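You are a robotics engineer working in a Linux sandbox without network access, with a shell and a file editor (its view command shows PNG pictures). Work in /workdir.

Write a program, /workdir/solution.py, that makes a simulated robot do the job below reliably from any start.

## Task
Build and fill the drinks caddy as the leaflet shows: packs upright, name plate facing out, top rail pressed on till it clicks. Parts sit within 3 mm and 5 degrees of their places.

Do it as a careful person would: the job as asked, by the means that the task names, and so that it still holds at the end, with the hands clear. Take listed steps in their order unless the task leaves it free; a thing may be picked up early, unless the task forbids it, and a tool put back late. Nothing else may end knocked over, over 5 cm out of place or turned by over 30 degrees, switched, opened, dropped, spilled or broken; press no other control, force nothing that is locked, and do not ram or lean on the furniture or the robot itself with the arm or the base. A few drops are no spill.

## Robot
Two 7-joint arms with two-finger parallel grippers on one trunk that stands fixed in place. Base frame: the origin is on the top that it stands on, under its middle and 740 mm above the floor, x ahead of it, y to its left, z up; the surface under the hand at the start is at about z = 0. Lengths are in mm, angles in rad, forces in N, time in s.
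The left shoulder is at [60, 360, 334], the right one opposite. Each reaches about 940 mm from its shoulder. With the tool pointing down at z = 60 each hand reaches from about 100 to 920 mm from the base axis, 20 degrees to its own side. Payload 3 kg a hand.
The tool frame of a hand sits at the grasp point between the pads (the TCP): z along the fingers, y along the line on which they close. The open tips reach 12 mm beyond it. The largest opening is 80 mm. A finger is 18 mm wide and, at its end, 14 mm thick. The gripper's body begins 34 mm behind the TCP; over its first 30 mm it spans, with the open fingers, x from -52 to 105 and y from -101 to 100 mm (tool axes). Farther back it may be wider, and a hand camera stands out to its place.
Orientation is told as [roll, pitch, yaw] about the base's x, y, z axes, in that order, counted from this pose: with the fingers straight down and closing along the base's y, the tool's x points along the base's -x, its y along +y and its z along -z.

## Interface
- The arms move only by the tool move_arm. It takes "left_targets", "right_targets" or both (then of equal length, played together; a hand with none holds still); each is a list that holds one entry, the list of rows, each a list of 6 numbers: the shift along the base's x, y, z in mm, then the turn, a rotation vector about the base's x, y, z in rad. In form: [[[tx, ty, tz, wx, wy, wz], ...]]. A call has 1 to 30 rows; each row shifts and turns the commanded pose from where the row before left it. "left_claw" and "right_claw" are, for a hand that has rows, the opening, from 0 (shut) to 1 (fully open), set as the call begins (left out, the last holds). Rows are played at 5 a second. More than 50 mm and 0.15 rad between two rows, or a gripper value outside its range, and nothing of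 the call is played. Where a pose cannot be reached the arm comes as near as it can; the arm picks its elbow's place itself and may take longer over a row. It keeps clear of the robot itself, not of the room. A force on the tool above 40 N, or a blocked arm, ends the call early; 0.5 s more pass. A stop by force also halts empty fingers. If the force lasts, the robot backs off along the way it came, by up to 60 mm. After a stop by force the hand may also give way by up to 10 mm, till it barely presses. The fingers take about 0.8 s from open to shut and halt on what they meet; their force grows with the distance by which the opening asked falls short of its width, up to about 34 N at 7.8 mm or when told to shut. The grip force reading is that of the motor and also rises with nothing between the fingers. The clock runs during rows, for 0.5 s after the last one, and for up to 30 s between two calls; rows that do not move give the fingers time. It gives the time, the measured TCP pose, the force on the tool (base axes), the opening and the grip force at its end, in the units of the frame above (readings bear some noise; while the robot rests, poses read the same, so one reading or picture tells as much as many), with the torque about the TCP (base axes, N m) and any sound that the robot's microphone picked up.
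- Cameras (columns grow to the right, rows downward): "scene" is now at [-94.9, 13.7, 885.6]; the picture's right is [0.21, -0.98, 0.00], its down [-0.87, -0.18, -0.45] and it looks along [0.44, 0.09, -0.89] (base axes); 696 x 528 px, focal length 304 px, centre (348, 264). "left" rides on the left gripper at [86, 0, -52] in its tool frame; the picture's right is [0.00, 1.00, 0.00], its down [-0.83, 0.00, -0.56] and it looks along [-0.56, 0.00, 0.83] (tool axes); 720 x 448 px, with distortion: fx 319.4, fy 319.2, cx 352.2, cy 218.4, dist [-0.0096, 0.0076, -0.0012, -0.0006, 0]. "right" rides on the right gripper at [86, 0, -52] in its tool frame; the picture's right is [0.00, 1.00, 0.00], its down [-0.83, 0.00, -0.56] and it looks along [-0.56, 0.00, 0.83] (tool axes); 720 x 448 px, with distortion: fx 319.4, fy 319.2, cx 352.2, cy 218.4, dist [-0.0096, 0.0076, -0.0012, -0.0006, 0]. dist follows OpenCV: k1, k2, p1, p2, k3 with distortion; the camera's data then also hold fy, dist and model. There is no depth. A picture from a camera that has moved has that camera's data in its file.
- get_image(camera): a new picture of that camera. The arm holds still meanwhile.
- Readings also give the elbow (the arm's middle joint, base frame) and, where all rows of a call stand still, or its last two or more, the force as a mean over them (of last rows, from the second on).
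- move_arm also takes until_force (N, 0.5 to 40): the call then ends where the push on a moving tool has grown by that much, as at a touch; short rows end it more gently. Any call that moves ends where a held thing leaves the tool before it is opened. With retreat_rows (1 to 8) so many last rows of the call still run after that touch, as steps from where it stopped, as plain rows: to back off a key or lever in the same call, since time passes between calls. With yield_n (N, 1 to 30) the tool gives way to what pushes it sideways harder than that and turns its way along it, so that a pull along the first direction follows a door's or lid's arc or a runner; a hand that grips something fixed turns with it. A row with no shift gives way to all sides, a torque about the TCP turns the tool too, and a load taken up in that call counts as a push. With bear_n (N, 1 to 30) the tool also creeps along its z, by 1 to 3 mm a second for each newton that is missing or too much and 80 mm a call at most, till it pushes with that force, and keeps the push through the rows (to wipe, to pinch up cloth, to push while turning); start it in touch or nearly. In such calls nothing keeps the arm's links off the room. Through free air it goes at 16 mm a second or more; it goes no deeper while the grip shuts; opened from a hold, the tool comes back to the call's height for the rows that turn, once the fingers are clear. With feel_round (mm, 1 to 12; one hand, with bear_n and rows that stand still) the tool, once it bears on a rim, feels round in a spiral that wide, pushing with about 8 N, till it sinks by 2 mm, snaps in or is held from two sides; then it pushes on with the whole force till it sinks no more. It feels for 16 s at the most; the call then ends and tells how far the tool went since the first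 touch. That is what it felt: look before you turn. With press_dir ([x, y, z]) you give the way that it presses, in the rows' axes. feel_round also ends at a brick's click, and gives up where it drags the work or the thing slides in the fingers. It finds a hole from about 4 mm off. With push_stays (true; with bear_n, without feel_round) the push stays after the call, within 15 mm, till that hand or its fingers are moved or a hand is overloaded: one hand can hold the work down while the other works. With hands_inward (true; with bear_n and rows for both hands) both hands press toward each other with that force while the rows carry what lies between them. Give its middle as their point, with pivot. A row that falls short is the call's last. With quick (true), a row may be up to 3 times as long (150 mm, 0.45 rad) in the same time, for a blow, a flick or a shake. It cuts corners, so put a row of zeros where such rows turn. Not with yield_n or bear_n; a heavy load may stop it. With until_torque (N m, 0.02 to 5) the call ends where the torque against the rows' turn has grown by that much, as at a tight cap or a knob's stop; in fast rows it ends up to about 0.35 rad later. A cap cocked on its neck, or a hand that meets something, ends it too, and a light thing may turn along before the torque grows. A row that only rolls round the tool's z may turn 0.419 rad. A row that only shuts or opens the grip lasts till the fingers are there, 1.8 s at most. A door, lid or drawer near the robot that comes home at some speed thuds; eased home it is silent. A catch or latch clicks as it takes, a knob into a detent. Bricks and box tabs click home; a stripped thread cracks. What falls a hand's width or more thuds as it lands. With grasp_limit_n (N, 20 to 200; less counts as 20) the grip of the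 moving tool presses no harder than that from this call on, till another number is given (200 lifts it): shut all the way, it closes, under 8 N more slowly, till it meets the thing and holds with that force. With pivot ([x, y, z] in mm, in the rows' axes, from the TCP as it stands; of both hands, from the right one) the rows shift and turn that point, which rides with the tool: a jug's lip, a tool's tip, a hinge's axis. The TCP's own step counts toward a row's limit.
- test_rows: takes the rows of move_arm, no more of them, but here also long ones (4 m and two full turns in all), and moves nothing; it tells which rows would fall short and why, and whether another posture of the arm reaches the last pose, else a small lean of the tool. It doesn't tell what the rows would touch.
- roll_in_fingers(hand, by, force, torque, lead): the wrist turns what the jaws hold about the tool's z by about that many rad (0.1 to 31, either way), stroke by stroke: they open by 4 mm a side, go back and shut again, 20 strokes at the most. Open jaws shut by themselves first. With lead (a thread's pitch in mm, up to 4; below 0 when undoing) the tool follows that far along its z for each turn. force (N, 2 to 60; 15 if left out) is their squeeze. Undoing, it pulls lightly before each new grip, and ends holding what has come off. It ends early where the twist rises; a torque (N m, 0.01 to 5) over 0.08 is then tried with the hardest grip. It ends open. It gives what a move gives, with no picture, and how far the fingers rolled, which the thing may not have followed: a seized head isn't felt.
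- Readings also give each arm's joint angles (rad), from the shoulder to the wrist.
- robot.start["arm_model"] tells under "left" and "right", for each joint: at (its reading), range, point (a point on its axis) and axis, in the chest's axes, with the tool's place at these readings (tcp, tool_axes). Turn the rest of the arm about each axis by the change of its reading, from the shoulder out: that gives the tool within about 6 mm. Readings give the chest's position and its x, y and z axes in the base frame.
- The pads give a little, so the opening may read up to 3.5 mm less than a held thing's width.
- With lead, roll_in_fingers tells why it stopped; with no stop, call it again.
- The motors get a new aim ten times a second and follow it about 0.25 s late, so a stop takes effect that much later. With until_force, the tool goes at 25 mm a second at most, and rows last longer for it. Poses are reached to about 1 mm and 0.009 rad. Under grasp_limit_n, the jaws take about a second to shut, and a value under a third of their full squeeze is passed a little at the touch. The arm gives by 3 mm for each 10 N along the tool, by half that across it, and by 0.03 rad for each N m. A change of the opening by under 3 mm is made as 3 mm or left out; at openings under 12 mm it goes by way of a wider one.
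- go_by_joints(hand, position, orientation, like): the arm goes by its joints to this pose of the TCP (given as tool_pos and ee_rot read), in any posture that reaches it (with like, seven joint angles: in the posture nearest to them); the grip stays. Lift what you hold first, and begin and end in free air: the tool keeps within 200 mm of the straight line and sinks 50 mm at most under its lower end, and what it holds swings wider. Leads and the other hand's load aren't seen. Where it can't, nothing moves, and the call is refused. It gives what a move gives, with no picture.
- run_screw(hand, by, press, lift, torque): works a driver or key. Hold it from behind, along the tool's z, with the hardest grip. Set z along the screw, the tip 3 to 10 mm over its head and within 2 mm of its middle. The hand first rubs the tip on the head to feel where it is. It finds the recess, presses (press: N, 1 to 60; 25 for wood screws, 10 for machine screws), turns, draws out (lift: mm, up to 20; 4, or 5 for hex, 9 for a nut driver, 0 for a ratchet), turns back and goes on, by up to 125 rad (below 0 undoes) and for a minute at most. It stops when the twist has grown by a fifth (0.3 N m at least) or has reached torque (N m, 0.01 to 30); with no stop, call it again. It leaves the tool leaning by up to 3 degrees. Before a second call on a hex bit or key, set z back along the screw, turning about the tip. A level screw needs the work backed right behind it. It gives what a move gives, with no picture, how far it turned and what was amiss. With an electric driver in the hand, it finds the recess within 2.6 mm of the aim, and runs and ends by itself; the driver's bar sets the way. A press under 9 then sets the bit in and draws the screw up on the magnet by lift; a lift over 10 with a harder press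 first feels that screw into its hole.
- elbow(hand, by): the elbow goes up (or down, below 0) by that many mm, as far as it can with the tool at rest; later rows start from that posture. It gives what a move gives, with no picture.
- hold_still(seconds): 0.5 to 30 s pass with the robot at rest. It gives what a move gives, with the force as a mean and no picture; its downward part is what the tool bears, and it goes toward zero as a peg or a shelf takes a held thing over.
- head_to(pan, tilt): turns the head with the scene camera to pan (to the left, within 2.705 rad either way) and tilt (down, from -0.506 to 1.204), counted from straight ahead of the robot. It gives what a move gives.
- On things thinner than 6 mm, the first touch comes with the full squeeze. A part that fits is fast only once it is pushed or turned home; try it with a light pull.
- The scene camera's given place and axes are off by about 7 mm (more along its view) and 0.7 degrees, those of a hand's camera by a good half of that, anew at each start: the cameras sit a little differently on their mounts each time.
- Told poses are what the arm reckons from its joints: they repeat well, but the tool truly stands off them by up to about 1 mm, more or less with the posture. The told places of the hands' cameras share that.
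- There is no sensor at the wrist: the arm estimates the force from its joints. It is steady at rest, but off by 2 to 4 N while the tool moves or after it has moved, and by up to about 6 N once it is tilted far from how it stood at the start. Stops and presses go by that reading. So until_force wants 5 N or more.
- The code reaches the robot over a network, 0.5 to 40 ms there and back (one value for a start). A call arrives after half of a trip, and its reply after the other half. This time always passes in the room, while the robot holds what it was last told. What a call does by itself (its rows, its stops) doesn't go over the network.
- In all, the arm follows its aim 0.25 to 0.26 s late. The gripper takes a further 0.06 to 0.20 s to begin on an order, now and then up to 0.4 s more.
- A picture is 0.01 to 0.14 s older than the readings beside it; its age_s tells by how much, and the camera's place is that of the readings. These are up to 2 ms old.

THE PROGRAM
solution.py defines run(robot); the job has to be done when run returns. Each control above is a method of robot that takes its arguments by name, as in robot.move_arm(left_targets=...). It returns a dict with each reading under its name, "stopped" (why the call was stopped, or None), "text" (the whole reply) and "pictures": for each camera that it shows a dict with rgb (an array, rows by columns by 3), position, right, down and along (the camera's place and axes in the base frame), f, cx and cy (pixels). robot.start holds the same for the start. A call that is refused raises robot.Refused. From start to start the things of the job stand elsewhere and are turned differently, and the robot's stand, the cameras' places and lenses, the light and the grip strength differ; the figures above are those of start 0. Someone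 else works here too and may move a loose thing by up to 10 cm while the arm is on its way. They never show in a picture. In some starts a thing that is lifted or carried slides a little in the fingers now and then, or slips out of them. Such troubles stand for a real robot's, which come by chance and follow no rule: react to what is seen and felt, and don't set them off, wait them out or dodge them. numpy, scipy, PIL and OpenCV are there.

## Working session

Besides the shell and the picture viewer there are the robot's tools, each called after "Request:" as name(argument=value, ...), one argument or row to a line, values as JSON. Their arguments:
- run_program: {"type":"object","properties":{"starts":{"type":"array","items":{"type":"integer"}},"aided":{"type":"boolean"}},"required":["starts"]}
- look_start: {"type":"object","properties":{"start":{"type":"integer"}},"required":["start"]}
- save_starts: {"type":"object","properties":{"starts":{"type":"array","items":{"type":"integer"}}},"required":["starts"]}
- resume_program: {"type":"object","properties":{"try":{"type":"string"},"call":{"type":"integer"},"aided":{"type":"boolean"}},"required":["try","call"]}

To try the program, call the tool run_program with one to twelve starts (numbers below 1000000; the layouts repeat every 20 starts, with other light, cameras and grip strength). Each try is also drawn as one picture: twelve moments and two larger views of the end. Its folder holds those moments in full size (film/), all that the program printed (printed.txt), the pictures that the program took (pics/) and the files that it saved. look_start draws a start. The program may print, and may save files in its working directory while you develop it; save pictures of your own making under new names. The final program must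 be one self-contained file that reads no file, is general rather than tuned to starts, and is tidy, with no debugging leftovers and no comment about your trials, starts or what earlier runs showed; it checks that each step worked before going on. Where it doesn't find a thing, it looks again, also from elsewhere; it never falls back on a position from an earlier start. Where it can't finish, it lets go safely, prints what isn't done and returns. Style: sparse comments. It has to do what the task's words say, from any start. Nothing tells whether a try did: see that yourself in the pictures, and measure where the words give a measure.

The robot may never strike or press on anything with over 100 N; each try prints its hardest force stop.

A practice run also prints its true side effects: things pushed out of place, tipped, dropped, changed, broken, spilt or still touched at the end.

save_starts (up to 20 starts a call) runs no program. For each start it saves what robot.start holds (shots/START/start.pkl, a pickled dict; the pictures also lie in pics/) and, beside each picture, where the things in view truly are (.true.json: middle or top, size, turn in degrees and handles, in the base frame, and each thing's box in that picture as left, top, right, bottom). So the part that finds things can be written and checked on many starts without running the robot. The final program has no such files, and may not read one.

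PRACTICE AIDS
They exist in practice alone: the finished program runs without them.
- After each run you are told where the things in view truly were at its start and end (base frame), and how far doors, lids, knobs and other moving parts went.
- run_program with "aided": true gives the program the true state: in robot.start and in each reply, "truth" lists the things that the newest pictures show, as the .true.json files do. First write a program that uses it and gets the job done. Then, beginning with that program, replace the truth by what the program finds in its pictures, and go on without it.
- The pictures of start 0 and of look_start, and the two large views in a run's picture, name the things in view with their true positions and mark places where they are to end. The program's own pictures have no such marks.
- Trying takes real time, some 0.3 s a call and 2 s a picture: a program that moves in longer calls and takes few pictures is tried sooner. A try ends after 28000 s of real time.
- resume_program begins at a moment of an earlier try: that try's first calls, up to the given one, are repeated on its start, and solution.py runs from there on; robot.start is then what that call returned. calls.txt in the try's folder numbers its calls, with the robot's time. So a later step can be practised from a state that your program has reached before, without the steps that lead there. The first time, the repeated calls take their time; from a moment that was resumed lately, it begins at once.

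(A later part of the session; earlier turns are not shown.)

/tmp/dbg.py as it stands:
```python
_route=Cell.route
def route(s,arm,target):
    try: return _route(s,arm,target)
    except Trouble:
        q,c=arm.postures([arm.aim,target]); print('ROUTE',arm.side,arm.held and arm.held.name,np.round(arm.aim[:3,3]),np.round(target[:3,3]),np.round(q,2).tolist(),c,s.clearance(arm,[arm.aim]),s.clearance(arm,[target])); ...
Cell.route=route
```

```bash
cd /workdir; cat src/h_handling.py
```

```text
# ---------------------------------------------------------------- choosing grips

# Where along a standing part the pads may go, how far below its top, and where along a lying one.
GRIPS = {PLATE: ((0, 16, 32), (7, 3), (0, 25)), SIDE: ((0, 28, 84), (8, 5), (0, 28, 84, 118)),
         MIDDLE: ((0, 28, 56, 100), (10,), (0, 28, 56, 118)), DIVIDER: ((ROW_Y,), (4.5,), (ROW_Y,)),
         RAIL: ((0, 25), (7.5,), (0, 40, 60)), PACK: ((0,), (10, 5), (0, 16, 32))}
TILTS = (0, -0.2, 0.2, -0.38, 0.38, -0.6, 0.6, -0.8, 0.8)
OPEN_BY, LET_GO_BY, TIP = 12.0, 3.0, 12.6
# How far above its place a part is when the pictures for aiming are taken.
AIMING_HEIGHTS = {PLATE: (110, 17), SIDE: (130, 17), MIDDLE: (130, 17), DIVIDER: (70,), PACK: (92,), RAIL: (55,)}

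Grip = namedtuple("Grip", "cost arm grasp width spare goal", defaults=[OPEN_BY, None])
Slide = namedtuple("Slide", "arm T moves pushed end free")


def upward(T):
    """The axis of a resting thing that points most nearly up, in its own axes."""
    k = np.abs(T[2, :3]).argmax()
    return np.eye(3)[k] * np.sign(T[2, k])


@functools.lru_cache(maxsize=None)
def grasps(shape, up):
    """The ways to take a part from its side `up`, with the hand's body and its camera clear of the part."""
    up, (lo, hi) = np.array(up), body_of(shape)
    size, (offsets, depths, lying) = hi - lo, GRIPS[shape]
    bites, tilts = [(depth, 0) for depth in (depths if up[2] else (11, 6, 2))], TILTS
    if up[1] and shape is not PACK:
        # A fallen part is pinched by its edges with the fingertips, askew where the hand cannot share its slant.
        bites = [(overlap + size[2] / 2 * abs(skew) - TIP, skew) for overlap in (14, 9, 5.4, 3)
                 for skew in (0, -0.15, 0.15, -0.3, 0.3) if overlap + size[2] * abs(skew) < 20]
        tilts = TILTS[:5]
    offsets = offsets if up[2] else lying if up[1] or shape is PACK else (0, 11)
    offsets = sorted({x * side for x in offsets for side in (-1, 1)}, key=lambda x: (abs(x), x))
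    found, body, height = [], solids(shape.boxes, np.eye(4)), size @ np.abs(up)
    for across in np.eye(3)[(up == 0) & (size < 60)]:
        along = np.cross(across, up)
        for x, (depth, skew), yaw, tilt in itertools.product(offsets, bites, (0, PI), tilts):
            axes = np.c_[along, across, up] @ rot(EX * skew)
            grasp = pose((lo + hi) / 2, axes) @ pose((x, 0, height / 2 - depth), pointing(yaw, tilt))
            if abs(x) + 8 < size @ np.abs(along) / 2 and separation(solids(np.vstack([HAND, LENS]), grasp), body) > 1:
                cost = abs(x) / 25 + 0.1 * (bites[0][0] - depth) + 10 * abs(skew) + abs(across[0] * up[2])
                # Close before a low camera, the rail hides the caddy.
                cost += 25 * max(0.1 - tilt, 0) * (shape is RAIL and up[2] > 0)
                found.append((cost + abs(up[0]) * (3 * across[2] + size[0] / 50), grasp, size @ np.abs(axes[:, 1])))
    return found


def way_in(T):
    """The steepest direction that lies along the pads of a tool pose."""
    away = EZ - T[:3, 1] * T[2, 1]
    return away / norm(away)


def top_of(thing):
    """The point of a thing's surface above its middle."""
    lo, hi = body_of(thing.shape)
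    return apply(thing.T, (lo + hi) / 2) + EZ * ((hi - lo) / 2 / np.maximum(np.abs(thing.T[2, :3]), 1e-3)).min()


def slides(thing):
    """Ways to slide a thing: its steps, the point where the fingertips take it along, and from where they come to that."""
    (lo, hi), shares = body_of(thing.shape), np.linspace(0, 1, 9)
    middle, long = apply(thing.T, (lo + hi) / 2), (hi - lo).argmax()
    axes = rot(EZ * np.arctan2(thing.T[1, long], thing.T[0, long]))
    half = np.abs(axes.T @ thing.T[:3, :3]) @ (hi - lo) / 2
    for move in list(itertools.product((0, -60, 60, -120, 120), (0, -18, 18, -36, 36, -54, 54, -80, 80), (0,)))[1:]:
        yield [pose(axes @ move * share) for share in shares], top_of(thing), EZ
    for side in (-1, 1) if (hi - lo).min() > 10 else ():
        for k, far in itertools.product((0, 1), (35, 70, 110, 150)):
            out = axes[:, k] * side
            yield [pose(-out * far * share) for share in shares], middle + out * (half[k] + 12), out
        for end, angle in itertools.product((-1, 1), (0.4, 0.8, 1.3)):
            pivot, point = (middle + axes @ at for at in ((-end * 0.7 * half[0], 0, 0), (end * (half[0] - 14), side * (half[1] + 12), 0)))
            yield [pose(pivot, rot(-EZ * end * side * angle * share)) @ pose(-pivot) for share in shares], point, axes[:, 1] * side


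def by_edges(grasp):
    return abs(grasp[2, 1]) > 0.5


def grips_from(arm, shape, up):
    return [Grip(cost, arm, grasp, width) for cost, grasp, width in grasps(shape, tuple(up))]


def effort(arm, poses, *lifts):
    """How awkward it is to hold each tool pose, and to rise from it by each of the lifts."""
    costs = [arm.postures(poses + np.outer((0, 0, up, 0), (0, 0, 0, 1)))[1] for up in (0, *lifts)]
    return np.max(costs, 0) + 2 * np.arccos(-poses[:, 2, 2].clip(-1, 1)) ** 2


def cheapest(grips, limit=30):
    return sorted((grip for grip in grips if grip.cost < limit), key=lambda grip: grip.cost)


def beside(grip, others):
    """Those of the other grips for which the hand that has this grip leaves room."""
    if not others:
        return []
    poses = np.array([[other.grasp, other.grasp @ pose(-EZ * HOVER)] for other in others])
    theirs = np.vstack([hand(pair, other.width + OPEN_BY) for pair, other in zip(poses, others)])
    own = hand([grip.grasp, grip.grasp @ pose(-EZ * HOVER)], grip.width + OPEN_BY)
    room = separations(theirs, own, 25).reshape(len(others), -1).min(1)
    return [other._replace(cost=other.cost + (25 - free) / 10) for other, free in zip(others, room) if free > 8]


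class Planner(Scene):
    def parts(self):
        return [thing for thing in self.loose() if thing.shape is not PACK]

    def movable(self, thing, fixed):
        """The loose things that can be got out of a thing's way: packs, and parts of its own kind."""
        return [other for other in self.loose() if other.shape in (PACK, thing.shape) and not other.lost
                and other is not thing and other not in fixed]

    def picks(self, thing, arm, fixed=()):
        """The grips with which an arm reaches a resting thing."""
        def room(grip):
            return separation(hand(shifted(thing.T @ grip.grasp, 2 * EZ), grip.width + grip.spare), obstacles, 8)

        obstacles = self.obstacles([thing, *self.movable(thing, fixed)])
        grips = [grip if room(grip) > 2 else grip._replace(spare=5, cost=grip.cost + 3)
                 for grip in grips_from(arm, thing.shape, upward(thing.T))]
        grips = [grip for grip in grips if room(grip) >= 1]
        if not grips:
            return []
        poses, free = thing.T @ np.array([grip.grasp for grip in grips]), np.array([room(grip) for grip in grips])
        cost = effort(arm, poses, HOVER, 60) + (8 - free) / 5 + (arm.side in self.parked)
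        for missed in thing.missed:
            cost += [2 * (norm(gap(missed.grasp, grip.grasp)[:3]) < 8) + 2 * (missed.arm is arm)
                     + 4 * (missed.arm is arm and np.allclose(missed.grasp, grip.grasp)) for grip in grips]
        grips = cheapest([grip._replace(cost=grip.cost + more) for grip, more in zip(grips, cost)], 50)
        # Of pinches that differ only in depth and skew, the best will do.
        return cheapest({tuple(grip.grasp[0].round(2)) if by_edges(grip.grasp) else k: grip for k, grip in enumerate(grips[::-1])}.values(), 50)

    def deliveries(self, thing, grips, goals):
        """One arm's grips, each with every goal that it reaches."""
        pairs = [grip._replace(goal=goal) for grip in grips for goal in goals if (goal @ grip.grasp)[2, 2] < -0.3][:3000]
        if not pairs:
            return []
        height = AIMING_HEIGHTS[thing.shape][0]
        cost = effort(pairs[0].arm, np.array([grip.goal @ grip.grasp for grip in pairs]), height / 2, height)
        return cheapest([grip._replace(cost=grip.cost + more) for grip, more in zip(pairs, cost)], 60)

    def least_blocked(self, thing, grips, taking, fixed=(), leeway=0):
        """The grips that have only movable things in their way, and the fewest of those; each with these things."""
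        loose = self.movable(thing, fixed)
        bodies, obstacles = [solids(other.boxes, other.T) for other in loose], self.obstacles([thing, *loose])
        found = []
        for grip, early in itertools.product(grips[:500], (0, 8, 16) if thing.shape is DIVIDER else (0,)):
            swept = []
            if taking:
                T = thing.T @ grip.grasp
                swept.append(hand([shifted(T, by) for by in (2 * EZ, HOVER * way_in(T), 100 * EZ)], grip.width + grip.spare))
            if grip.goal is not None:
                heights = (early + leeway, HOVER, 100 - leeway)
                swept.append(hand([shifted(grip.goal @ grip.grasp, EZ * z) for z in heights], grip.width + LET_GO_BY))
            if separation(np.vstack(swept), obstacles, 4) < 0.5:
                continue
            if grip.goal is not None:
                swept.append(solids(thing.shape.boxes, shifted(grip.goal, EZ * 20)))
            blocking = [other for other, body in zip(loose, bodies) if separation(np.vstack(swept), body, 4) < 3.5]
            found.append((grip._replace(cost=grip.cost + 0.4 * early), blocking))
            if sum(not blocking for _, blocking in found) == 30:
                break
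        fewest = min((len(blocking) for _, blocking in found), default=0)
        return sorted((item for item in found if len(item[1]) == fewest), key=lambda item: item[0].cost)

    def last_grips(self, thing, arm, goals, fixed=()):
        """The grips that an arm could be given in the air to take the thing to one of the goals."""
        grips = self.deliveries(thing, grips_from(arm, thing.shape, EZ), goals)
        grips = {grip.grasp.tobytes(): grip for grip in grips[::-1]}.values()
        return self.least_blocked(thing, cheapest(grips), False, fixed)

    def free_last_grips(self, thing, arm, goals):
        return [grip for grip, blocking in self.last_grips(thing, arm, goals) if not blocking]

    def relays(self, thing, own, back):
        """The other hand's grips beside this one that leave room for one of the grips to take the thing back with."""
        sides = [grip for up in (EZ, -EZ, EX, -EX) for grip in grips_from(self.other(own.arm), thing.shape, up)]
        return (grip for grip in cheapest(beside(own, sides)) if not back or beside(grip, back))

    def choose(self, thing, goals, fixed=()):
        """The grip to take a thing with, and the packs that have to make way; without a goal if it has to change hands."""
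        picks = {arm: self.picks(thing, arm, fixed) for arm in self.arms.values()}
        direct = cheapest([grip for grips in picks.values() for grip in self.deliveries(thing, grips, goals)], 60)
        options = self.least_blocked(thing, direct, True, fixed)[:1]
        if not options or options[0][1] or options[0][0].cost > 6:
            for arm, grips in picks.items():
                last = self.last_grips(thing, self.other(arm), goals, fixed)
                best = np.inf
                for grip, blocking in self.least_blocked(thing, grips, True, fixed) if last else ():
                    for onward in cheapest(beside(grip, [other for other, _ in last if grip.cost + other.cost < best]))[:1]:
                        best = min(best, grip.cost + onward.cost)
                        options.append((grip._replace(cost=grip.cost + onward.cost + 4), blocking + last[0][1]))
        if not options and thing.shape is not PACK:
            able = [arm for arm in picks if self.last_grips(thing, arm, goals, fixed)]
            for arm, grips in picks.items() if able else ():
                back = self.free_last_grips(thing, arm, goals)
                options += itertools.islice(((grip._replace(cost=grip.cost + (15 if arm in able else 22)), blocking)
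                                             for grip, blocking in self.least_blocked(thing, grips, True, fixed)
                                             if any(self.relays(thing, grip, back))), 1)
        return min(options, key=lambda option: option[0].cost + 6 * len(option[1]), default=(None, None))


# ---------------------------------------------------------------- taking, passing and setting down

class Handler(Planner):
    def fetch(self, thing, goals, waiting=()):
        """Takes the thing so that it can go to one of goals(), after setting aside the packs in the way; gives the arm."""
        for _ in range(12):
            self.find_lost()
            grip, blocking = self.choose(thing, goals(), [*waiting, *self.parts()])
            if grip is None:
                return None
            if blocking:
                self.set_aside(blocking[0], (*waiting, thing))
            elif self.take(thing, grip):
                return grip.arm
        raise Trouble("it could not be taken")

    def take(self, thing, grip):
        arm, before, away = grip.arm, thing.T, way_in(thing.T @ grip.grasp)
        thing.missed.append(grip)
        self.travel(arm, shifted(thing.T @ grip.grasp, away * HOVER), grip.width + grip.spare)
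        thing.lost = not self.spot([arm.look()], thing)
        if thing.lost or norm(gap(before, thing.T)[:2]) > 4:
            thing.missed.pop()
            return False
        if not self.close_on(thing, grip, away):
            thing.lost = not self.spot([arm.look()], thing)
            return False
        thing.missed, thing.slid = [], []
        if arm.follow(line(arm.aim, shifted(arm.aim, EZ * 12), 4) + [shifted(arm.aim, EZ * HOVER)]):
            raise Trouble("it is stuck")
        return True

    def fingertip(self, thing, points, moves, apart=False):
        """A free arm and a tool pose that put the shut fingers on one of the points, with room for each of the moves."""
        poses = np.array([pose(point + TIP * EZ, pointing(yaw_of(thing.T) + k * PI / 4, tilt))
                          for point in points for k in range(8) for tilt in TILTS[:7]])
        ways = np.array([[shifted(T, move) for move in moves] for T in poses])
        room = separations(hand(ways, 0), self.obstacles([thing]), 6).reshape(len(poses), -1).min(1)
        if apart:
            own = separations(hand(ways[:, 0], 0), solids(thing.shape.boxes, thing.T), 9).reshape(len(poses), -1).min(1)
            room = np.minimum(room, own) - 3
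        options = []
        for arm in self.arms.values() if room.max() > -1 else ():
            costs = np.maximum(effort(arm, ways[:, 0], HOVER), effort(arm, ways[:, -1], HOVER)) + (arm.side in self.parked)
            options += [(cost - free / 2, arm, T) for T, free, cost in zip(poses, room, costs) if cost < 10 and free > -1 and not arm.held]
        return min(options, key=lambda option: option[0], default=(None,) * 3)[1:]

    def stroke(self, arm, T, move):
        """Sets the shut fingers down at a tool pose and takes along what they bear on."""
        self.travel(arm, shifted(T, EZ * HOVER), 0)
        if arm.follow(line(shifted(T, 24 * EZ), shifted(T, -8 * EZ), 3), until_force=7):
            bearing = shifted(arm.aim, -2 * EZ)
            arm.follow([bearing, *line(bearing, shifted(bearing, move), 2.5)], rest=1, until_force=25)
        self.withdraw(arm)

    def shove(self, arm, T, moves):
        """Brings the shut fingers down beside a thing and pushes it through the moves."""
        back = (moves[-2] - moves[-1]) / norm(moves[-2] - moves[-1])
        poses = [shifted(T, move) for move in (*moves, moves[-1] + 4 * back)]
        self.travel(arm, shifted(poses[0], EZ * HOVER), 0)
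        if not arm.follow(line(shifted(poses[0], 24 * EZ), poses[0], 3), until_force=7):
            arm.follow([U for a, b in zip(poses, poses[1:]) for U in line(a, b, 4)], rest=1, until_force=12)
        self.withdraw(arm)

    def settled(self, thing, T, obstacles):
        """Where a thing would lie level if it were left at T, or None if it would lie aslant."""
        for floor in FLOORS:
            rest = laid(thing.shape, T, floor)
            if separation(solids(thing.shape.boxes, shifted(rest, 1.5 * EZ)), obstacles, 1) > 0:
                below = flat(*apply(rest, (thing.shape.lo + thing.shape.hi) / 2)[:2], floor)
                return rest if separation(solids(np.array([box((-3, 3), (-3, 3), (-2, 0))]), below), obstacles, 1) < 0 else None

    def ways_to_slide(self, thing, turning=False):
        """The slides for which a hand has room, the cheapest first."""
        start, obstacles, options = thing.T, self.obstacles([thing]), []
        for steps, point, out in slides(thing):
            moves, pushed = np.array([apply(step, point) - point for step in steps]), not out[2]
            if turning and not yaw_of(steps[-1]):
                continue
            end = self.settled(thing, steps[-1] @ start, obstacles)
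            room = [separation(solids(thing.shape.boxes, shifted(step @ start, 2.5 * EZ)), obstacles, 1) for step in steps]
            # The middle wall is too heavy to follow a fingertip on its top well.
            cost = norm(moves[-1]) + 50 * (end is None) + 200 * (thing.shape is MIDDLE and not pushed) + self.random.uniform(0, 25)
            cost += sum(80 for tried in thing.slid if tried.pushed == pushed and norm(tried.moves[-1] - moves[-1]) < 20)
            if min(room) > room[0] - 2 or norm(moves[-1]) < 20:
                options.append((cost, point, Slide(None, None, np.vstack([9 * out, moves]) if pushed else moves - 2 * EZ, pushed,
                                                   steps[-1] @ start if end is None else end, min(room) > room[0] - 2)))
        for _, point, slide in sorted(options, key=lambda option: option[0]):
            arm, T = self.fingertip(thing, [point], slide.moves, slide.pushed)
            if arm:
                yield slide._replace(arm=arm, T=T)

    def helps(self, thing, slide, goals, further=False):
        """Whether a grip will suit a thing after a slide, or after a turn that follows it."""
        start, thing.T = thing.T, slide.end
        if further:
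            suits = slide.free and any(self.helps(thing, turn, goals) for turn in self.ways_to_slide(thing, True))
        else:
            suits = slide.free and self.choose(thing, goals, self.parts())[0]
        thing.T = start
        return suits

    def drag(self, thing, goals):
        """Slides a thing that no grip suits to where one will; failing that, makes room round it or slides it anywhere."""
        ways = list(self.ways_to_slide(thing))
        near = [pack for pack in self.loose(PACK) if not pack.lost and 0 < norm(pack.middle - thing.middle) < 150]
        slide = next((way for further in (False, True) for way in ways if self.helps(thing, way, goals, further)), None)
        if slide is None and near and thing.shape is not PACK:
            return self.set_aside(min(near, key=lambda pack: norm(pack.middle - thing.middle)), [thing])
        if ways:
            slide = slide or ways[self.random.integers(len(ways))]
            if slide.pushed:
                self.shove(slide.arm, slide.T, slide.moves)
            else:
                self.stroke(slide.arm, slide.T, slide.moves[-1] - slide.moves[0])
            thing.T, thing.slid = slide.end, [*thing.slid, slide]
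        thing.lost = True

    def close_on(self, thing, grip, away):
        """Comes in from the direction `away` and grips; tells whether that worked."""
        arm, target = grip.arm, thing.T @ grip.grasp
        for start, end in ((22, 12), (12, 0)):
            lag = gap(arm.T, arm.aim) * (end == 0)
            way = [nudged(shifted(target, away * d), lag) for d in (start, end)]
            if arm.follow(way[:end > 0] + line(*way, 4), until_force=10):
                arm.shift(away * 0.8)
                break
        if norm(gap(arm.T, target)[:3]) < 3.5:
            arm.rows([STILL], 0)
            if max(grip.width - 4.5, 0.5) < arm.width < grip.width + 2:
                miss = gap(np.eye(4), inv(target) @ arm.T) * (1, 0, 1, 0, 1, 0)
                arm.held, arm.grasp = thing, grip.grasp @ nudged(np.eye(4), miss)
                arm.span, arm.opening, arm.inspected = arm.width, grip.width, False
                return True
            arm.rows([STILL], grip.width + grip.spare)
        self.withdraw(arm, away)
        return False

    def withdraw(self, arm, away=EZ):
        arm.shift(away * HOVER, 20, rest=2)

    def let_go(self, arm, by, away=EZ):
        thing, arm.held = arm.held, None
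        thing.T = arm.T @ inv(arm.grasp)
        arm.rows([STILL], arm.opening + by)
        self.withdraw(arm, away)

    def feel_grasp(self, arm, view):
        """Measures in a picture how the load sits between the fingers; tells how well that is borne out."""
        shape, axes = arm.held.shape, view.tool[:3, :3]
        start, spans, sigmas = view.tool @ inv(arm.grasp), (1.8, 2, 0.6, 0, 0, 0), (1.5, 1.5, 0.7, 0.003, 0.008, 0.01)
        if by_edges(arm.grasp):
            spans, sigmas = (2, 2, 3, 0.2, 0.06, 0), (1.5, 1.5, 2, 0.1, 0.04, 0.01)
        elif shape is DIVIDER:
            spans, sigmas = (0, *spans[1:]), (0.2, *sigmas[1:])
        T = fit([view], shape, snap([view], shape, start, spans, axes=axes), sigmas, prior=start, axes=axes)
        arm.grasp = inv(T) @ view.tool
        return support([view], shape, T, swell=2)

    def has_slid(self, arm, least=SEEN, view=None):
        """Whether a picture casts doubt on how the load sits; right after an inspection that takes more."""
        inspected, arm.inspected = arm.inspected, False
        return self.feel_grasp(arm, view or arm.look()) < least - 0.25 * inspected

    def inspect(self, arm):
        """Shows the load to the other hand's camera from the side, to find how it has slid."""
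        other, shape = self.other(arm), arm.held.shape
        angles = np.array(list(itertools.product((-1, 1), (0, 0.3), (-0.35, 0, 0.35), np.arange(4) * PI / 2)))
        relative = np.array([pose((0, 0, 25), rot(EX * side * (PI / 2 + lean)) @ rot(EY * swing) @ rot(EZ * roll)) @ pose(-EZ * 250)
                             for side, lean, swing, roll in angles]) @ inv(other.mount)
        here, k = self.meeting(arm, relative, 3 * angles[:, 1] + 6 * np.abs(angles[:, 2]))
        if here is None:
            raise Trouble("it cannot be shown to the other hand")
        self.travel(arm, here)
        view = self.view(other, here @ relative[k])
        screens, axes = [(Shape(np.vstack([HAND, finger_boxes(arm.width)])), arm.T)], arm.T[:3, :3]
        random = np.random.default_rng(0)
        slides = random.normal(size=(60000, 6)) * (9, 1, 10, 0, 0.8, 0) * random.random((60000, 1)) ** 0.5
        sway = np.kron(np.eye(2), arm.grasp[:3, :3] ** 2) @ (3, 0.5, 3, 0, 0.05, 0)
        poses = hunt([view], [ridges(view.rgb)], shape, arm.T @ twisted(np.eye(4), slides) @ inv(arm.grasp), sway, 8)
        poses = [fit([view], shape, T, (3, 0.8, 3, 0.006, 0.05, 0.006), screens, axes=axes) for T in poses]
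        T = max(poses, key=lambda T: support([view], shape, T, screens, 1))
        if support([view], shape, T, screens, 1) < SEEN:
            raise Trouble("it is not clear to see between the fingers")
        change = gap(inv(arm.grasp), inv(arm.T) @ T) * (1, 0, 1, 0, 1, 0)
        arm.grasp, arm.inspected = inv(nudged(inv(arm.grasp), change)), True
        self.feel_grasp(arm, arm.look())
        self.park(other)

    def passing(self, giver, goals):
        """Where to offer the load, and the other hand's grip: one that suits the goals, or one from which it can come back."""
        thing, taker, own = giver.held, self.other(giver), Grip(0, giver, giver.grasp, giver.opening)
        for options in (lambda: beside(own, self.free_last_grips(thing, taker, goals)),
                        lambda: list(itertools.islice(self.relays(thing, own, self.free_last_grips(thing, giver, goals)), 60))):
            grips = options()
            if grips:
                here, k = self.meeting(giver, [inv(giver.grasp) @ grip.grasp for grip in grips], [grip.cost for grip in grips])
                if here is not None:
                    return here, grips[k]
        raise Trouble("the hands cannot meet")

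    def hand_over(self, giver, goals):
        thing, taker = giver.held, self.other(giver)
        here, grip = self.passing(giver, goals)
        self.travel(giver, here)
        if self.has_slid(giver):
            return self.inspect(giver)
        thing.T = giver.T @ inv(giver.grasp)
        self.travel(taker, thing.T @ grip.grasp @ pose(-EZ * HOVER), grip.width + OPEN_BY)
        views, screens = [taker.look()], [(Shape(np.vstack([HAND, finger_boxes(giver.width)])), giver.T)]
        found = snap(views, thing.shape, thing.T, (4, 4, 3, 0, 0, 0), screens, taker.T[:3, :3])
        thing.T = fit(views, thing.shape, found, (2.5, 2.5, 1.5, 0.012, 0.012, 0.012), screens, prior=thing.T, axes=taker.T[:3, :3])
        if support(views, thing.shape, thing.T, screens, 2) < SEEN or not self.close_on(thing, grip, -taker.T[:3, 2]):
            return self.inspect(giver)
        self.let_go(giver, OPEN_BY, -giver.T[:3, 2])
        self.park(giver)

    def ready(self, thing, goals, leeway=0):
        """The grip and goal with which the held thing can come within leeway above a goal, after changing hands if need be."""
        for _ in range(6):
            arm = self.holder(thing)
            grips = self.deliveries(thing, [Grip(0, arm, arm.grasp, arm.opening)], goals)
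            for grip, _ in self.least_blocked(thing, grips, False, leeway=leeway)[:1]:
                return grip
            self.hand_over(arm, goals)
        raise Trouble("it cannot be held as it has to be")

    def spots_for(self, shape, up=EZ, shared=False):
        """Poses for a shape on the bare table, with its side `up` on top and room for a hand across its wide faces."""
        rest = laid(shape, pose(R=Rotation.align_vectors([EZ], [up])[0].as_matrix()) @ pose(-(shape.lo + shape.hi) / 2), 0)
        spots = [flat(*spot, yaw) for spot in self.bare_spots(shared) for yaw in np.arange(8) * PI / 4]
        needed = np.array([box((-75, 75), (-105, 105), (105, 260)), box(around(0, shape.hi[0] + 15), (-20, 20), (8, 105))])
        room = separations(solids(needed, spots), self.obstacles(), 10).reshape(-1, 2).min(1)
        return [spot @ rest for spot, free in zip(spots, room) if free > 5]

    def set_aside(self, thing, waiting=()):
        """Stands a thing on a bare spot, or else lays it there as it lies."""
        for up, shared in ((EZ, True), (EZ, False), (upward(thing.T), False)):
            if self.fetch(thing, lambda: self.spots_for(thing.shape, up, shared), waiting):
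                return self.set_down(thing, self.spots_for(thing.shape, up, shared))
        self.drag(thing, self.spots_for(thing.shape, upward(thing.T)))

    def set_down(self, thing, goals):
        for _ in range(3):
            grip = self.ready(thing, goals)
            arm, goal = grip.arm, grip.goal
            self.travel(arm, shifted(goal, EZ * 25) @ arm.grasp)
            if not self.has_slid(arm):
                break
            self.inspect(arm)
        else:
            raise Trouble("it does not stay put between the fingers")
        above, below = (shifted(goal, EZ * z) @ arm.grasp for z in (5, -4))
        arm.follow(line(arm.aim, above, 5, 0.05) + line(above, below, 1.5), until_force=7)
        self.let_go(arm, 20)
        thing.T = pose(thing.T[:3, 3] * (1, 1, 0) + goal[2, 3] * EZ, goal[:3, :3])
        thing.lost = not self.spot([arm.look()], thing, 7)

    def lay_down(self, arm):
        """Puts a part on the bare table as it is held, or else on what lies below it."""
        thing, T = arm.held, arm.T @ inv(arm.grasp)
        corners = apply(T, np.where(CORNERS > 0, thing.shape.hi, thing.shape.lo))
        foot = np.r_[corners.mean(0)[:2], corners[:, 2].min()]
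        poses = [flat(*spot[:2], HOVER, yaw) @ shifted(arm.T, -foot) for spot in self.bare_spots(False) for yaw in np.arange(8) * PI / 4]
        for pose_above in self.usable(arm, poses, 20, 6)[:1] if poses else ():
            self.travel(arm, pose_above)
        arm.shift(-EZ * (arm.T[2, 3] - TIP / 2), 4, until_force=7)
        self.let_go(arm, 20)
        thing.lost = True

    def empty_hands(self):
        for arm in self.arms.values():
            if arm.held:
                try:
                    self.set_down(arm.held, self.spots_for(arm.held.shape))
                except Trouble as trouble:
                    print("Trying again:", trouble)
        for arm in self.arms.values():
            if arm.held:
                self.lay_down(arm)
```

```bash
cd /workdir; tail -30 runs/032_start152/log.txt | cut -c1-220; ls runs/032_start152/pics | tr '\n' ' '; cat dev/dbg.py | head -80
```

```text
[234 536s r1116]     move_arm l 5 {} p [237.2, 184.3, 72.0] F [1.2, 1.4, 0.5] w 16.0 gf 32.9  
[234 536s r1116]       lag [-0.2   0.09 -0.12  0.01  0.06  0.24] q [ 0.58 -0.07  0.17  3.01  0.74  0.46  0.38]
[235 538s r1120]     move_arm l 5 {} p [237.3, 184.4, 71.3] F [1.1, 2.0, 0.9] w 16.0 gf 32.9  
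[235 538s r1120]       lag [-0.28  0.18 -0.55  0.01  0.06  0.07] q [ 0.58 -0.07  0.17  3.01  0.74  0.46  0.38]
[236 539s r1126]     move_arm l 5 {} p [237.6, 184.3, 71.5] F [0.3, 2.1, 0.1] w 16.0 gf 33.5  
[236 539s r1126]       lag [-0.07  0.17 -0.79  0.05 -0.05  0.25] q [ 0.58 -0.07  0.17  3.01  0.74  0.46  0.38]
[236 539s r1126] align to [-0.26 -0.    0.35 -0.02  0.06 -0.18]
[237 542s r1134]     move_arm l 10 {'until_force': 7} p [237.4, 184.2, 59.4] F [-0.7, 0.4, -0.7] w 16.0 gf 32.7 STOP in row 10 (left hand): touch 
[237 542s r1134]       lag [0. 0. 0. 0. 0. 0.] q [ 0.59 -0.    0.18  3.    0.81  0.42  0.33]
[237 542s r1134] crept to [-2.9  0.1 15.1 -0.   2.4  0.2]
[238 544s r1144]     move_arm l 12 {'until_force': 14} p [235.4, 183.2, 55.5] F [4.0, 2.6, 1.1] w 16.0 gf 33.4 STOP in row 11 (left hand): touch 
[238 544s r1144]       lag [0. 0. 0. 0. 0. 0.] q [0.58 0.03 0.17 2.98 0.82 0.45 0.29]
[238 544s r1144] crept to [ 1.   0.4 11.2 -0.   0.3  0. ]
[238 544s r1144] let go middle wall on base [ 1.   0.4 11.2 -0.   0.3  0. ]
[239 546s r1146]     move_arm l 1 {'left_claw': 0.28} p [233.4, 182.7, 55.2] F [-0.3, 1.2, 0.7] w 21.8 gf 0.0  
[239 546s r1146]       lag [-2.  -0.5 -0.3  0.   0.   0. ] q [0.59 0.02 0.17 2.98 0.83 0.45 0.29]
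[240 547s r1148]     move_arm l 4 {} p [233.7, 182.2, 95.3] F [-0.2, 0.6, -0.9] w 21.8 gf 0.0  
[240 547s r1148]       lag [-1.7  -1.   -0.2  -0.11  0.32  0.  ] q [ 0.56 -0.18  0.16  3.02  0.66  0.6   0.44]
[241 549s r1151]     move_arm l 8 {'left_claw': 1.0} p [239.9, 181.3, 186.7] F [0.3, 0.0, 0.1] w 79.9 gf 0.1  
[241 549s r1151]       lag [-1.21  0.11 -0.24  0.1   0.26  0.  ] q [ 0.54 -0.48  0.19  2.92  0.23  1.05  0.18]
[242 549s r1153] spot base pic 60 True sup 0.46 [ 233.8  183.6    0.     0.     0.  -160.7] moved [-1.11 -0.    0.76  0.    0.   -0.09] truth caddy base [234.0, 183.0, 9.0] d=[-0.2  0.6  0. ] yaw -161.0 tilt 0
[242 549s r1153] sits middle wall True pic 60 lost False [0. 0. 0. 0. 0. 0.]
[242 549s r1153] CHECKED middle wall True truth thick middle wall [234.0, 183.0, 44.0] d=[-0.2  0.6  0. ] yaw 19.0 tilt 0
[243 554s r1159]     move_arm l 18 {} p [469.1, 741.9, 274.5] F [0.6, 1.2, 0.0] w 79.9 gf 0.0  
[243 554s r1159]       lag [-0.77 -0.56  0.01 -0.22  0.13  0.02] q [-0.27  0.11 -0.49  2.1   0.07  0.95 -0.05]
[244 555s r1161]     go_by_joints l 0 {'hand': 'left'} p [470.0, 742.4, 274.8] F [1.6, 1.4, -0.9] w 79.9 gf 0.1  
[245 556s r1162]     move_arm l 1 {} p [470.0, 742.4, 274.8] F [1.5, 1.5, -1.0] w 79.9 gf 0.1  
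[245 556s r1162]       lag [ 0.13 -0.06  0.31 -0.13  0.21 -0.04] q [-0.68  0.1  -0.07  2.09  0.01  0.95 -0.01]
[245 556s r1162] STRAIGHTEN left [-0.27  0.11 -0.49  2.1   0.07  0.95 -0.05] -> [-0.68  0.1  -0.07  2.09  0.01  0.95 -0.01] lag [ 0.13 -0.06  0.31 -0.13  0.21 -0.04]
[245 556s r1162] END
000_left.json 000_left.png 000_right.json 000_right.png 000_scene.json 000_scene.png 004_left.json 004_left.png 006_left.json 006_left.png 009_left.json 009_left.png 011_left.json 011_left.png 014_left.json 014_left.png 018_left.json 018_left.png 021_left.json 021_left.png 023_left.json 023_left.png 025_left.json 025_left.png 032_right.json 032_right.png 034_right.json 034_right.png 037_right.json 037_right.png 040_right.json 040_right.png 042_right.json 042_right.png 047_right.json 047_right.png 049_right.json 049_right.png 052_right.json 052_right.png 054_right.json 054_right.png 056_right.json 056_right.png 060_right.json 060_right.png 063_right.json 063_right.png 070_left.json 070_left.png 080_left.json 080_left.png 082_left.json 082_left.png 093_left.json 093_left.png 097_left.json 097_left.png 107_left.json 107_left.png 109_left.json 109_left.png 122_left.json 122_left.png 129_left.json 129_left.png 142_right.json 142_right.png 145_right.json 145_right.png 147_right.json 147_right.png 149_right.json 149_right.png 151_right.json 151_right.png 158_right.json 158_right.png 160_right.json 160_right.png 164_right.json 164_right.png 166_right.json 166_right.png 186_right.json 186_right.png 188_right.json 188_right.png 192_right.json 192_right.png 194_right.json 194_right.png 200_right.json 200_right.png 202_right.json 202_right.png 206_right.json 206_right.png 208_right.json 208_right.png 216_right.json 216_right.png 218_right.json 218_right.png 221_right.json 221_right.png 223_right.json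 223_right.png 228_right.json 228_right.png 236_right.json 236_right.png 242_left.json 242_left.png 243_right.json 243_right.png 249_right.json 249_right.png 253_left.json 253_left.png 263_left.json 263_left.png 266_left.json 266_left.png 277_left.json 277_left.png 

# ======== debugging wrapper
import json, time, pickle, base64, zlib, traceback, io, warnings
warnings.filterwarnings('ignore', 'Gimbal')
np.set_printoptions(precision=2, suppress=True, linewidth=200)
class D:
    calls = 0; t = 0; pics = 0; truth = {}; t0 = time.time(); n = 0; depth = 0; stop_after = None; state = None; overlays = True; troubles = 0; max_troubles = 60; limit = 6000
_log = open('log.txt', 'w')
def log(*a):
    print('[%d %.0fs r%.0f]' % (D.calls, D.t, time.time() - D.t0), *a, file=_log, flush=True)
def P(T): return np.r_[T[:3, 3], np.degrees(Rotation.from_matrix(T[:3, :3]).as_euler('xyz'))].round(1) if T is not None else None
def G(A, B):
    g = gap(A, B); return np.r_[g[:3], np.degrees(g[3:])].round(2)
_print = print
def print(*a, **k):
    if 'file' not in k:
        log('PRINT', *a); D.troubles += 1
        if D.troubles > D.max_troubles: D.max_troubles = 1e9; raise RuntimeError('too many troubles')
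    _print(*a, **k)
class Spy:
    def __init__(s, r): s._r = r; s.start = r.start; s.Refused = r.Refused
    def __getattr__(s, name):
        f = getattr(s._r, name)
        def g(*a, **k):
            if time.time() - D.t0 > D.limit: D.limit = 1e9; raise RuntimeError('real time limit')
            rep = f(*a, **k); D.calls += 1; D.t = rep.get('time_s', D.t)
            if name == 'get_image':
                D.pics += 1; tr = rep.get('truth')
                if tr: D.truth = tr if isinstance(tr, list) else tr['things']
            else:
                h = 'left' if 'left_targets' in k or k.get('hand') == 'left' else 'right'
                rows = k.get(h + '_targets', [[]])[0]
                extra = [l for l in rep['text'].split('\n') if not l.startswith(('left_', 'right_', 'time_s', 'chest', 'head pan', 'truth', 'stopped in', 'left joints', 'right joints'))]
                log('   ', name, h[0], len(rows), {a: (round(b, 2) if isinstance(b, float) else b) for a, b in k.items() if 'targets' not in a and a not in ('position', 'like', 'orientation')}, 'p', rep[h + '_tool_pos'], 'F', rep[h + '_force'], 'w', rep[h + '_width'], 'gf', rep[h + '_finger_force'], 'STOP %s' % rep['stopped'].replace('the force on the tool changed by as much as was asked', 'touch').split('; the commanded')[0][8:] if rep['stopped'] else '', ' | '.join(extra)[:300])
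            return rep
        return g
def _draw(v, items, screens=()):
    sc = 1.5; im = (255 * (v.rgb / 255) ** 0.8).astype(np.uint8); im = cv2.resize(im, None, fx=sc, fy=sc, interpolation=cv2.INTER_CUBIC)
    for shape, T in items:
        E = Edges(v, shape, T, 4, screens)
        if not E.count: continue
        off, r = E.match(1.5); ed = shape.outline(apply(inv(T), v.camera[:3, 3]))
        for k, o, rr in zip(E.index, off, r):
            uv = (v.project(apply(T, ed[k, :6].reshape(2, 3))) + .5) * sc - .5
            col = (0, 255, 0) if abs(o) < 0.7 and rr > .3 else (255, 255, 0) if abs(o) < 1.5 and rr > .3 else (255, 0, 0)
            m = uv.mean(0); uv = m + (uv - m) * 0.5
            cv2.line(im, tuple((uv[0] * 16).astype(int)), tuple((uv[1] * 16).astype(int)), col, 1, cv2.LINE_AA, 4)
    return np.ascontiguousarray(im[::-1, ::-1])
def overlay(tag, v, items, screens=()):
    if D.overlays: cv2.imwrite('o%03d_%s.jpg' % (getattr(v, 'pic', 0), tag.replace(' ', '')), _draw(v, items, screens)[..., ::-1], [1, 85])
def nearest(thing, T=None):
    T = thing.T if T is None else T
    if not D.truth: return ''
    c = apply(T, (thing.shape.lo + thing.shape.hi) / 2); t = min(D.truth, key=lambda t: norm(c - t['centre']))
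    return 'truth %s %s d=%s yaw %s tilt %s' % (t['name'], t['centre'], (c - t['centre']).round(1), t.get('yaw'), t.get('tilt'))
SHAPES = {k: v for k, v in list(globals().items()) if isinstance(v, Shape)}
class Pk(pickle.Pickler):
    def persistent_id(s, o):
        if isinstance(o, Spy): return 'robot'
        if isinstance(o, Shape):
            for k, v in SHAPES.items():
                if v is o: return k
        if isinstance(o, View): return 'view'
    def reducer_override(s, o):
        if isinstance(o, type) and globals().get(o.__name__) is o and o.__name__ in ('Job', 'Arm', 'Thing', 'Shape', 'Grip', 'Slide'): return eval, (o.__name__,)
        return NotImplemented
class Unpk(pickle.Unpickler):
    def persistent_load(s, k): return s.robot if k == 'robot' else None if k == 'view' else SHAPES[k]
    def find_class(s, m, n): return (lambda name: globals()[name]) if n == 'eval' else super().find_class(m, n)
def dump(o, name):
    b = io.BytesIO(); Pk(b).dump(o); open(name, 'wb').write(b.getvalue())
def wrapm(cls, name):
    def deco(f):
        if hasattr(cls, name):
            orig = getattr(cls, name); setattr(cls, name, lambda s, *a, **k: f(orig, s, *a, **k))
    return deco
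@wrapm(Arm, 'rows')
def _(o, s, *a, **k):
    r = o(s, *a, **k); log('      lag', G(s.aim, s.T), 'q', s.q); return r
```

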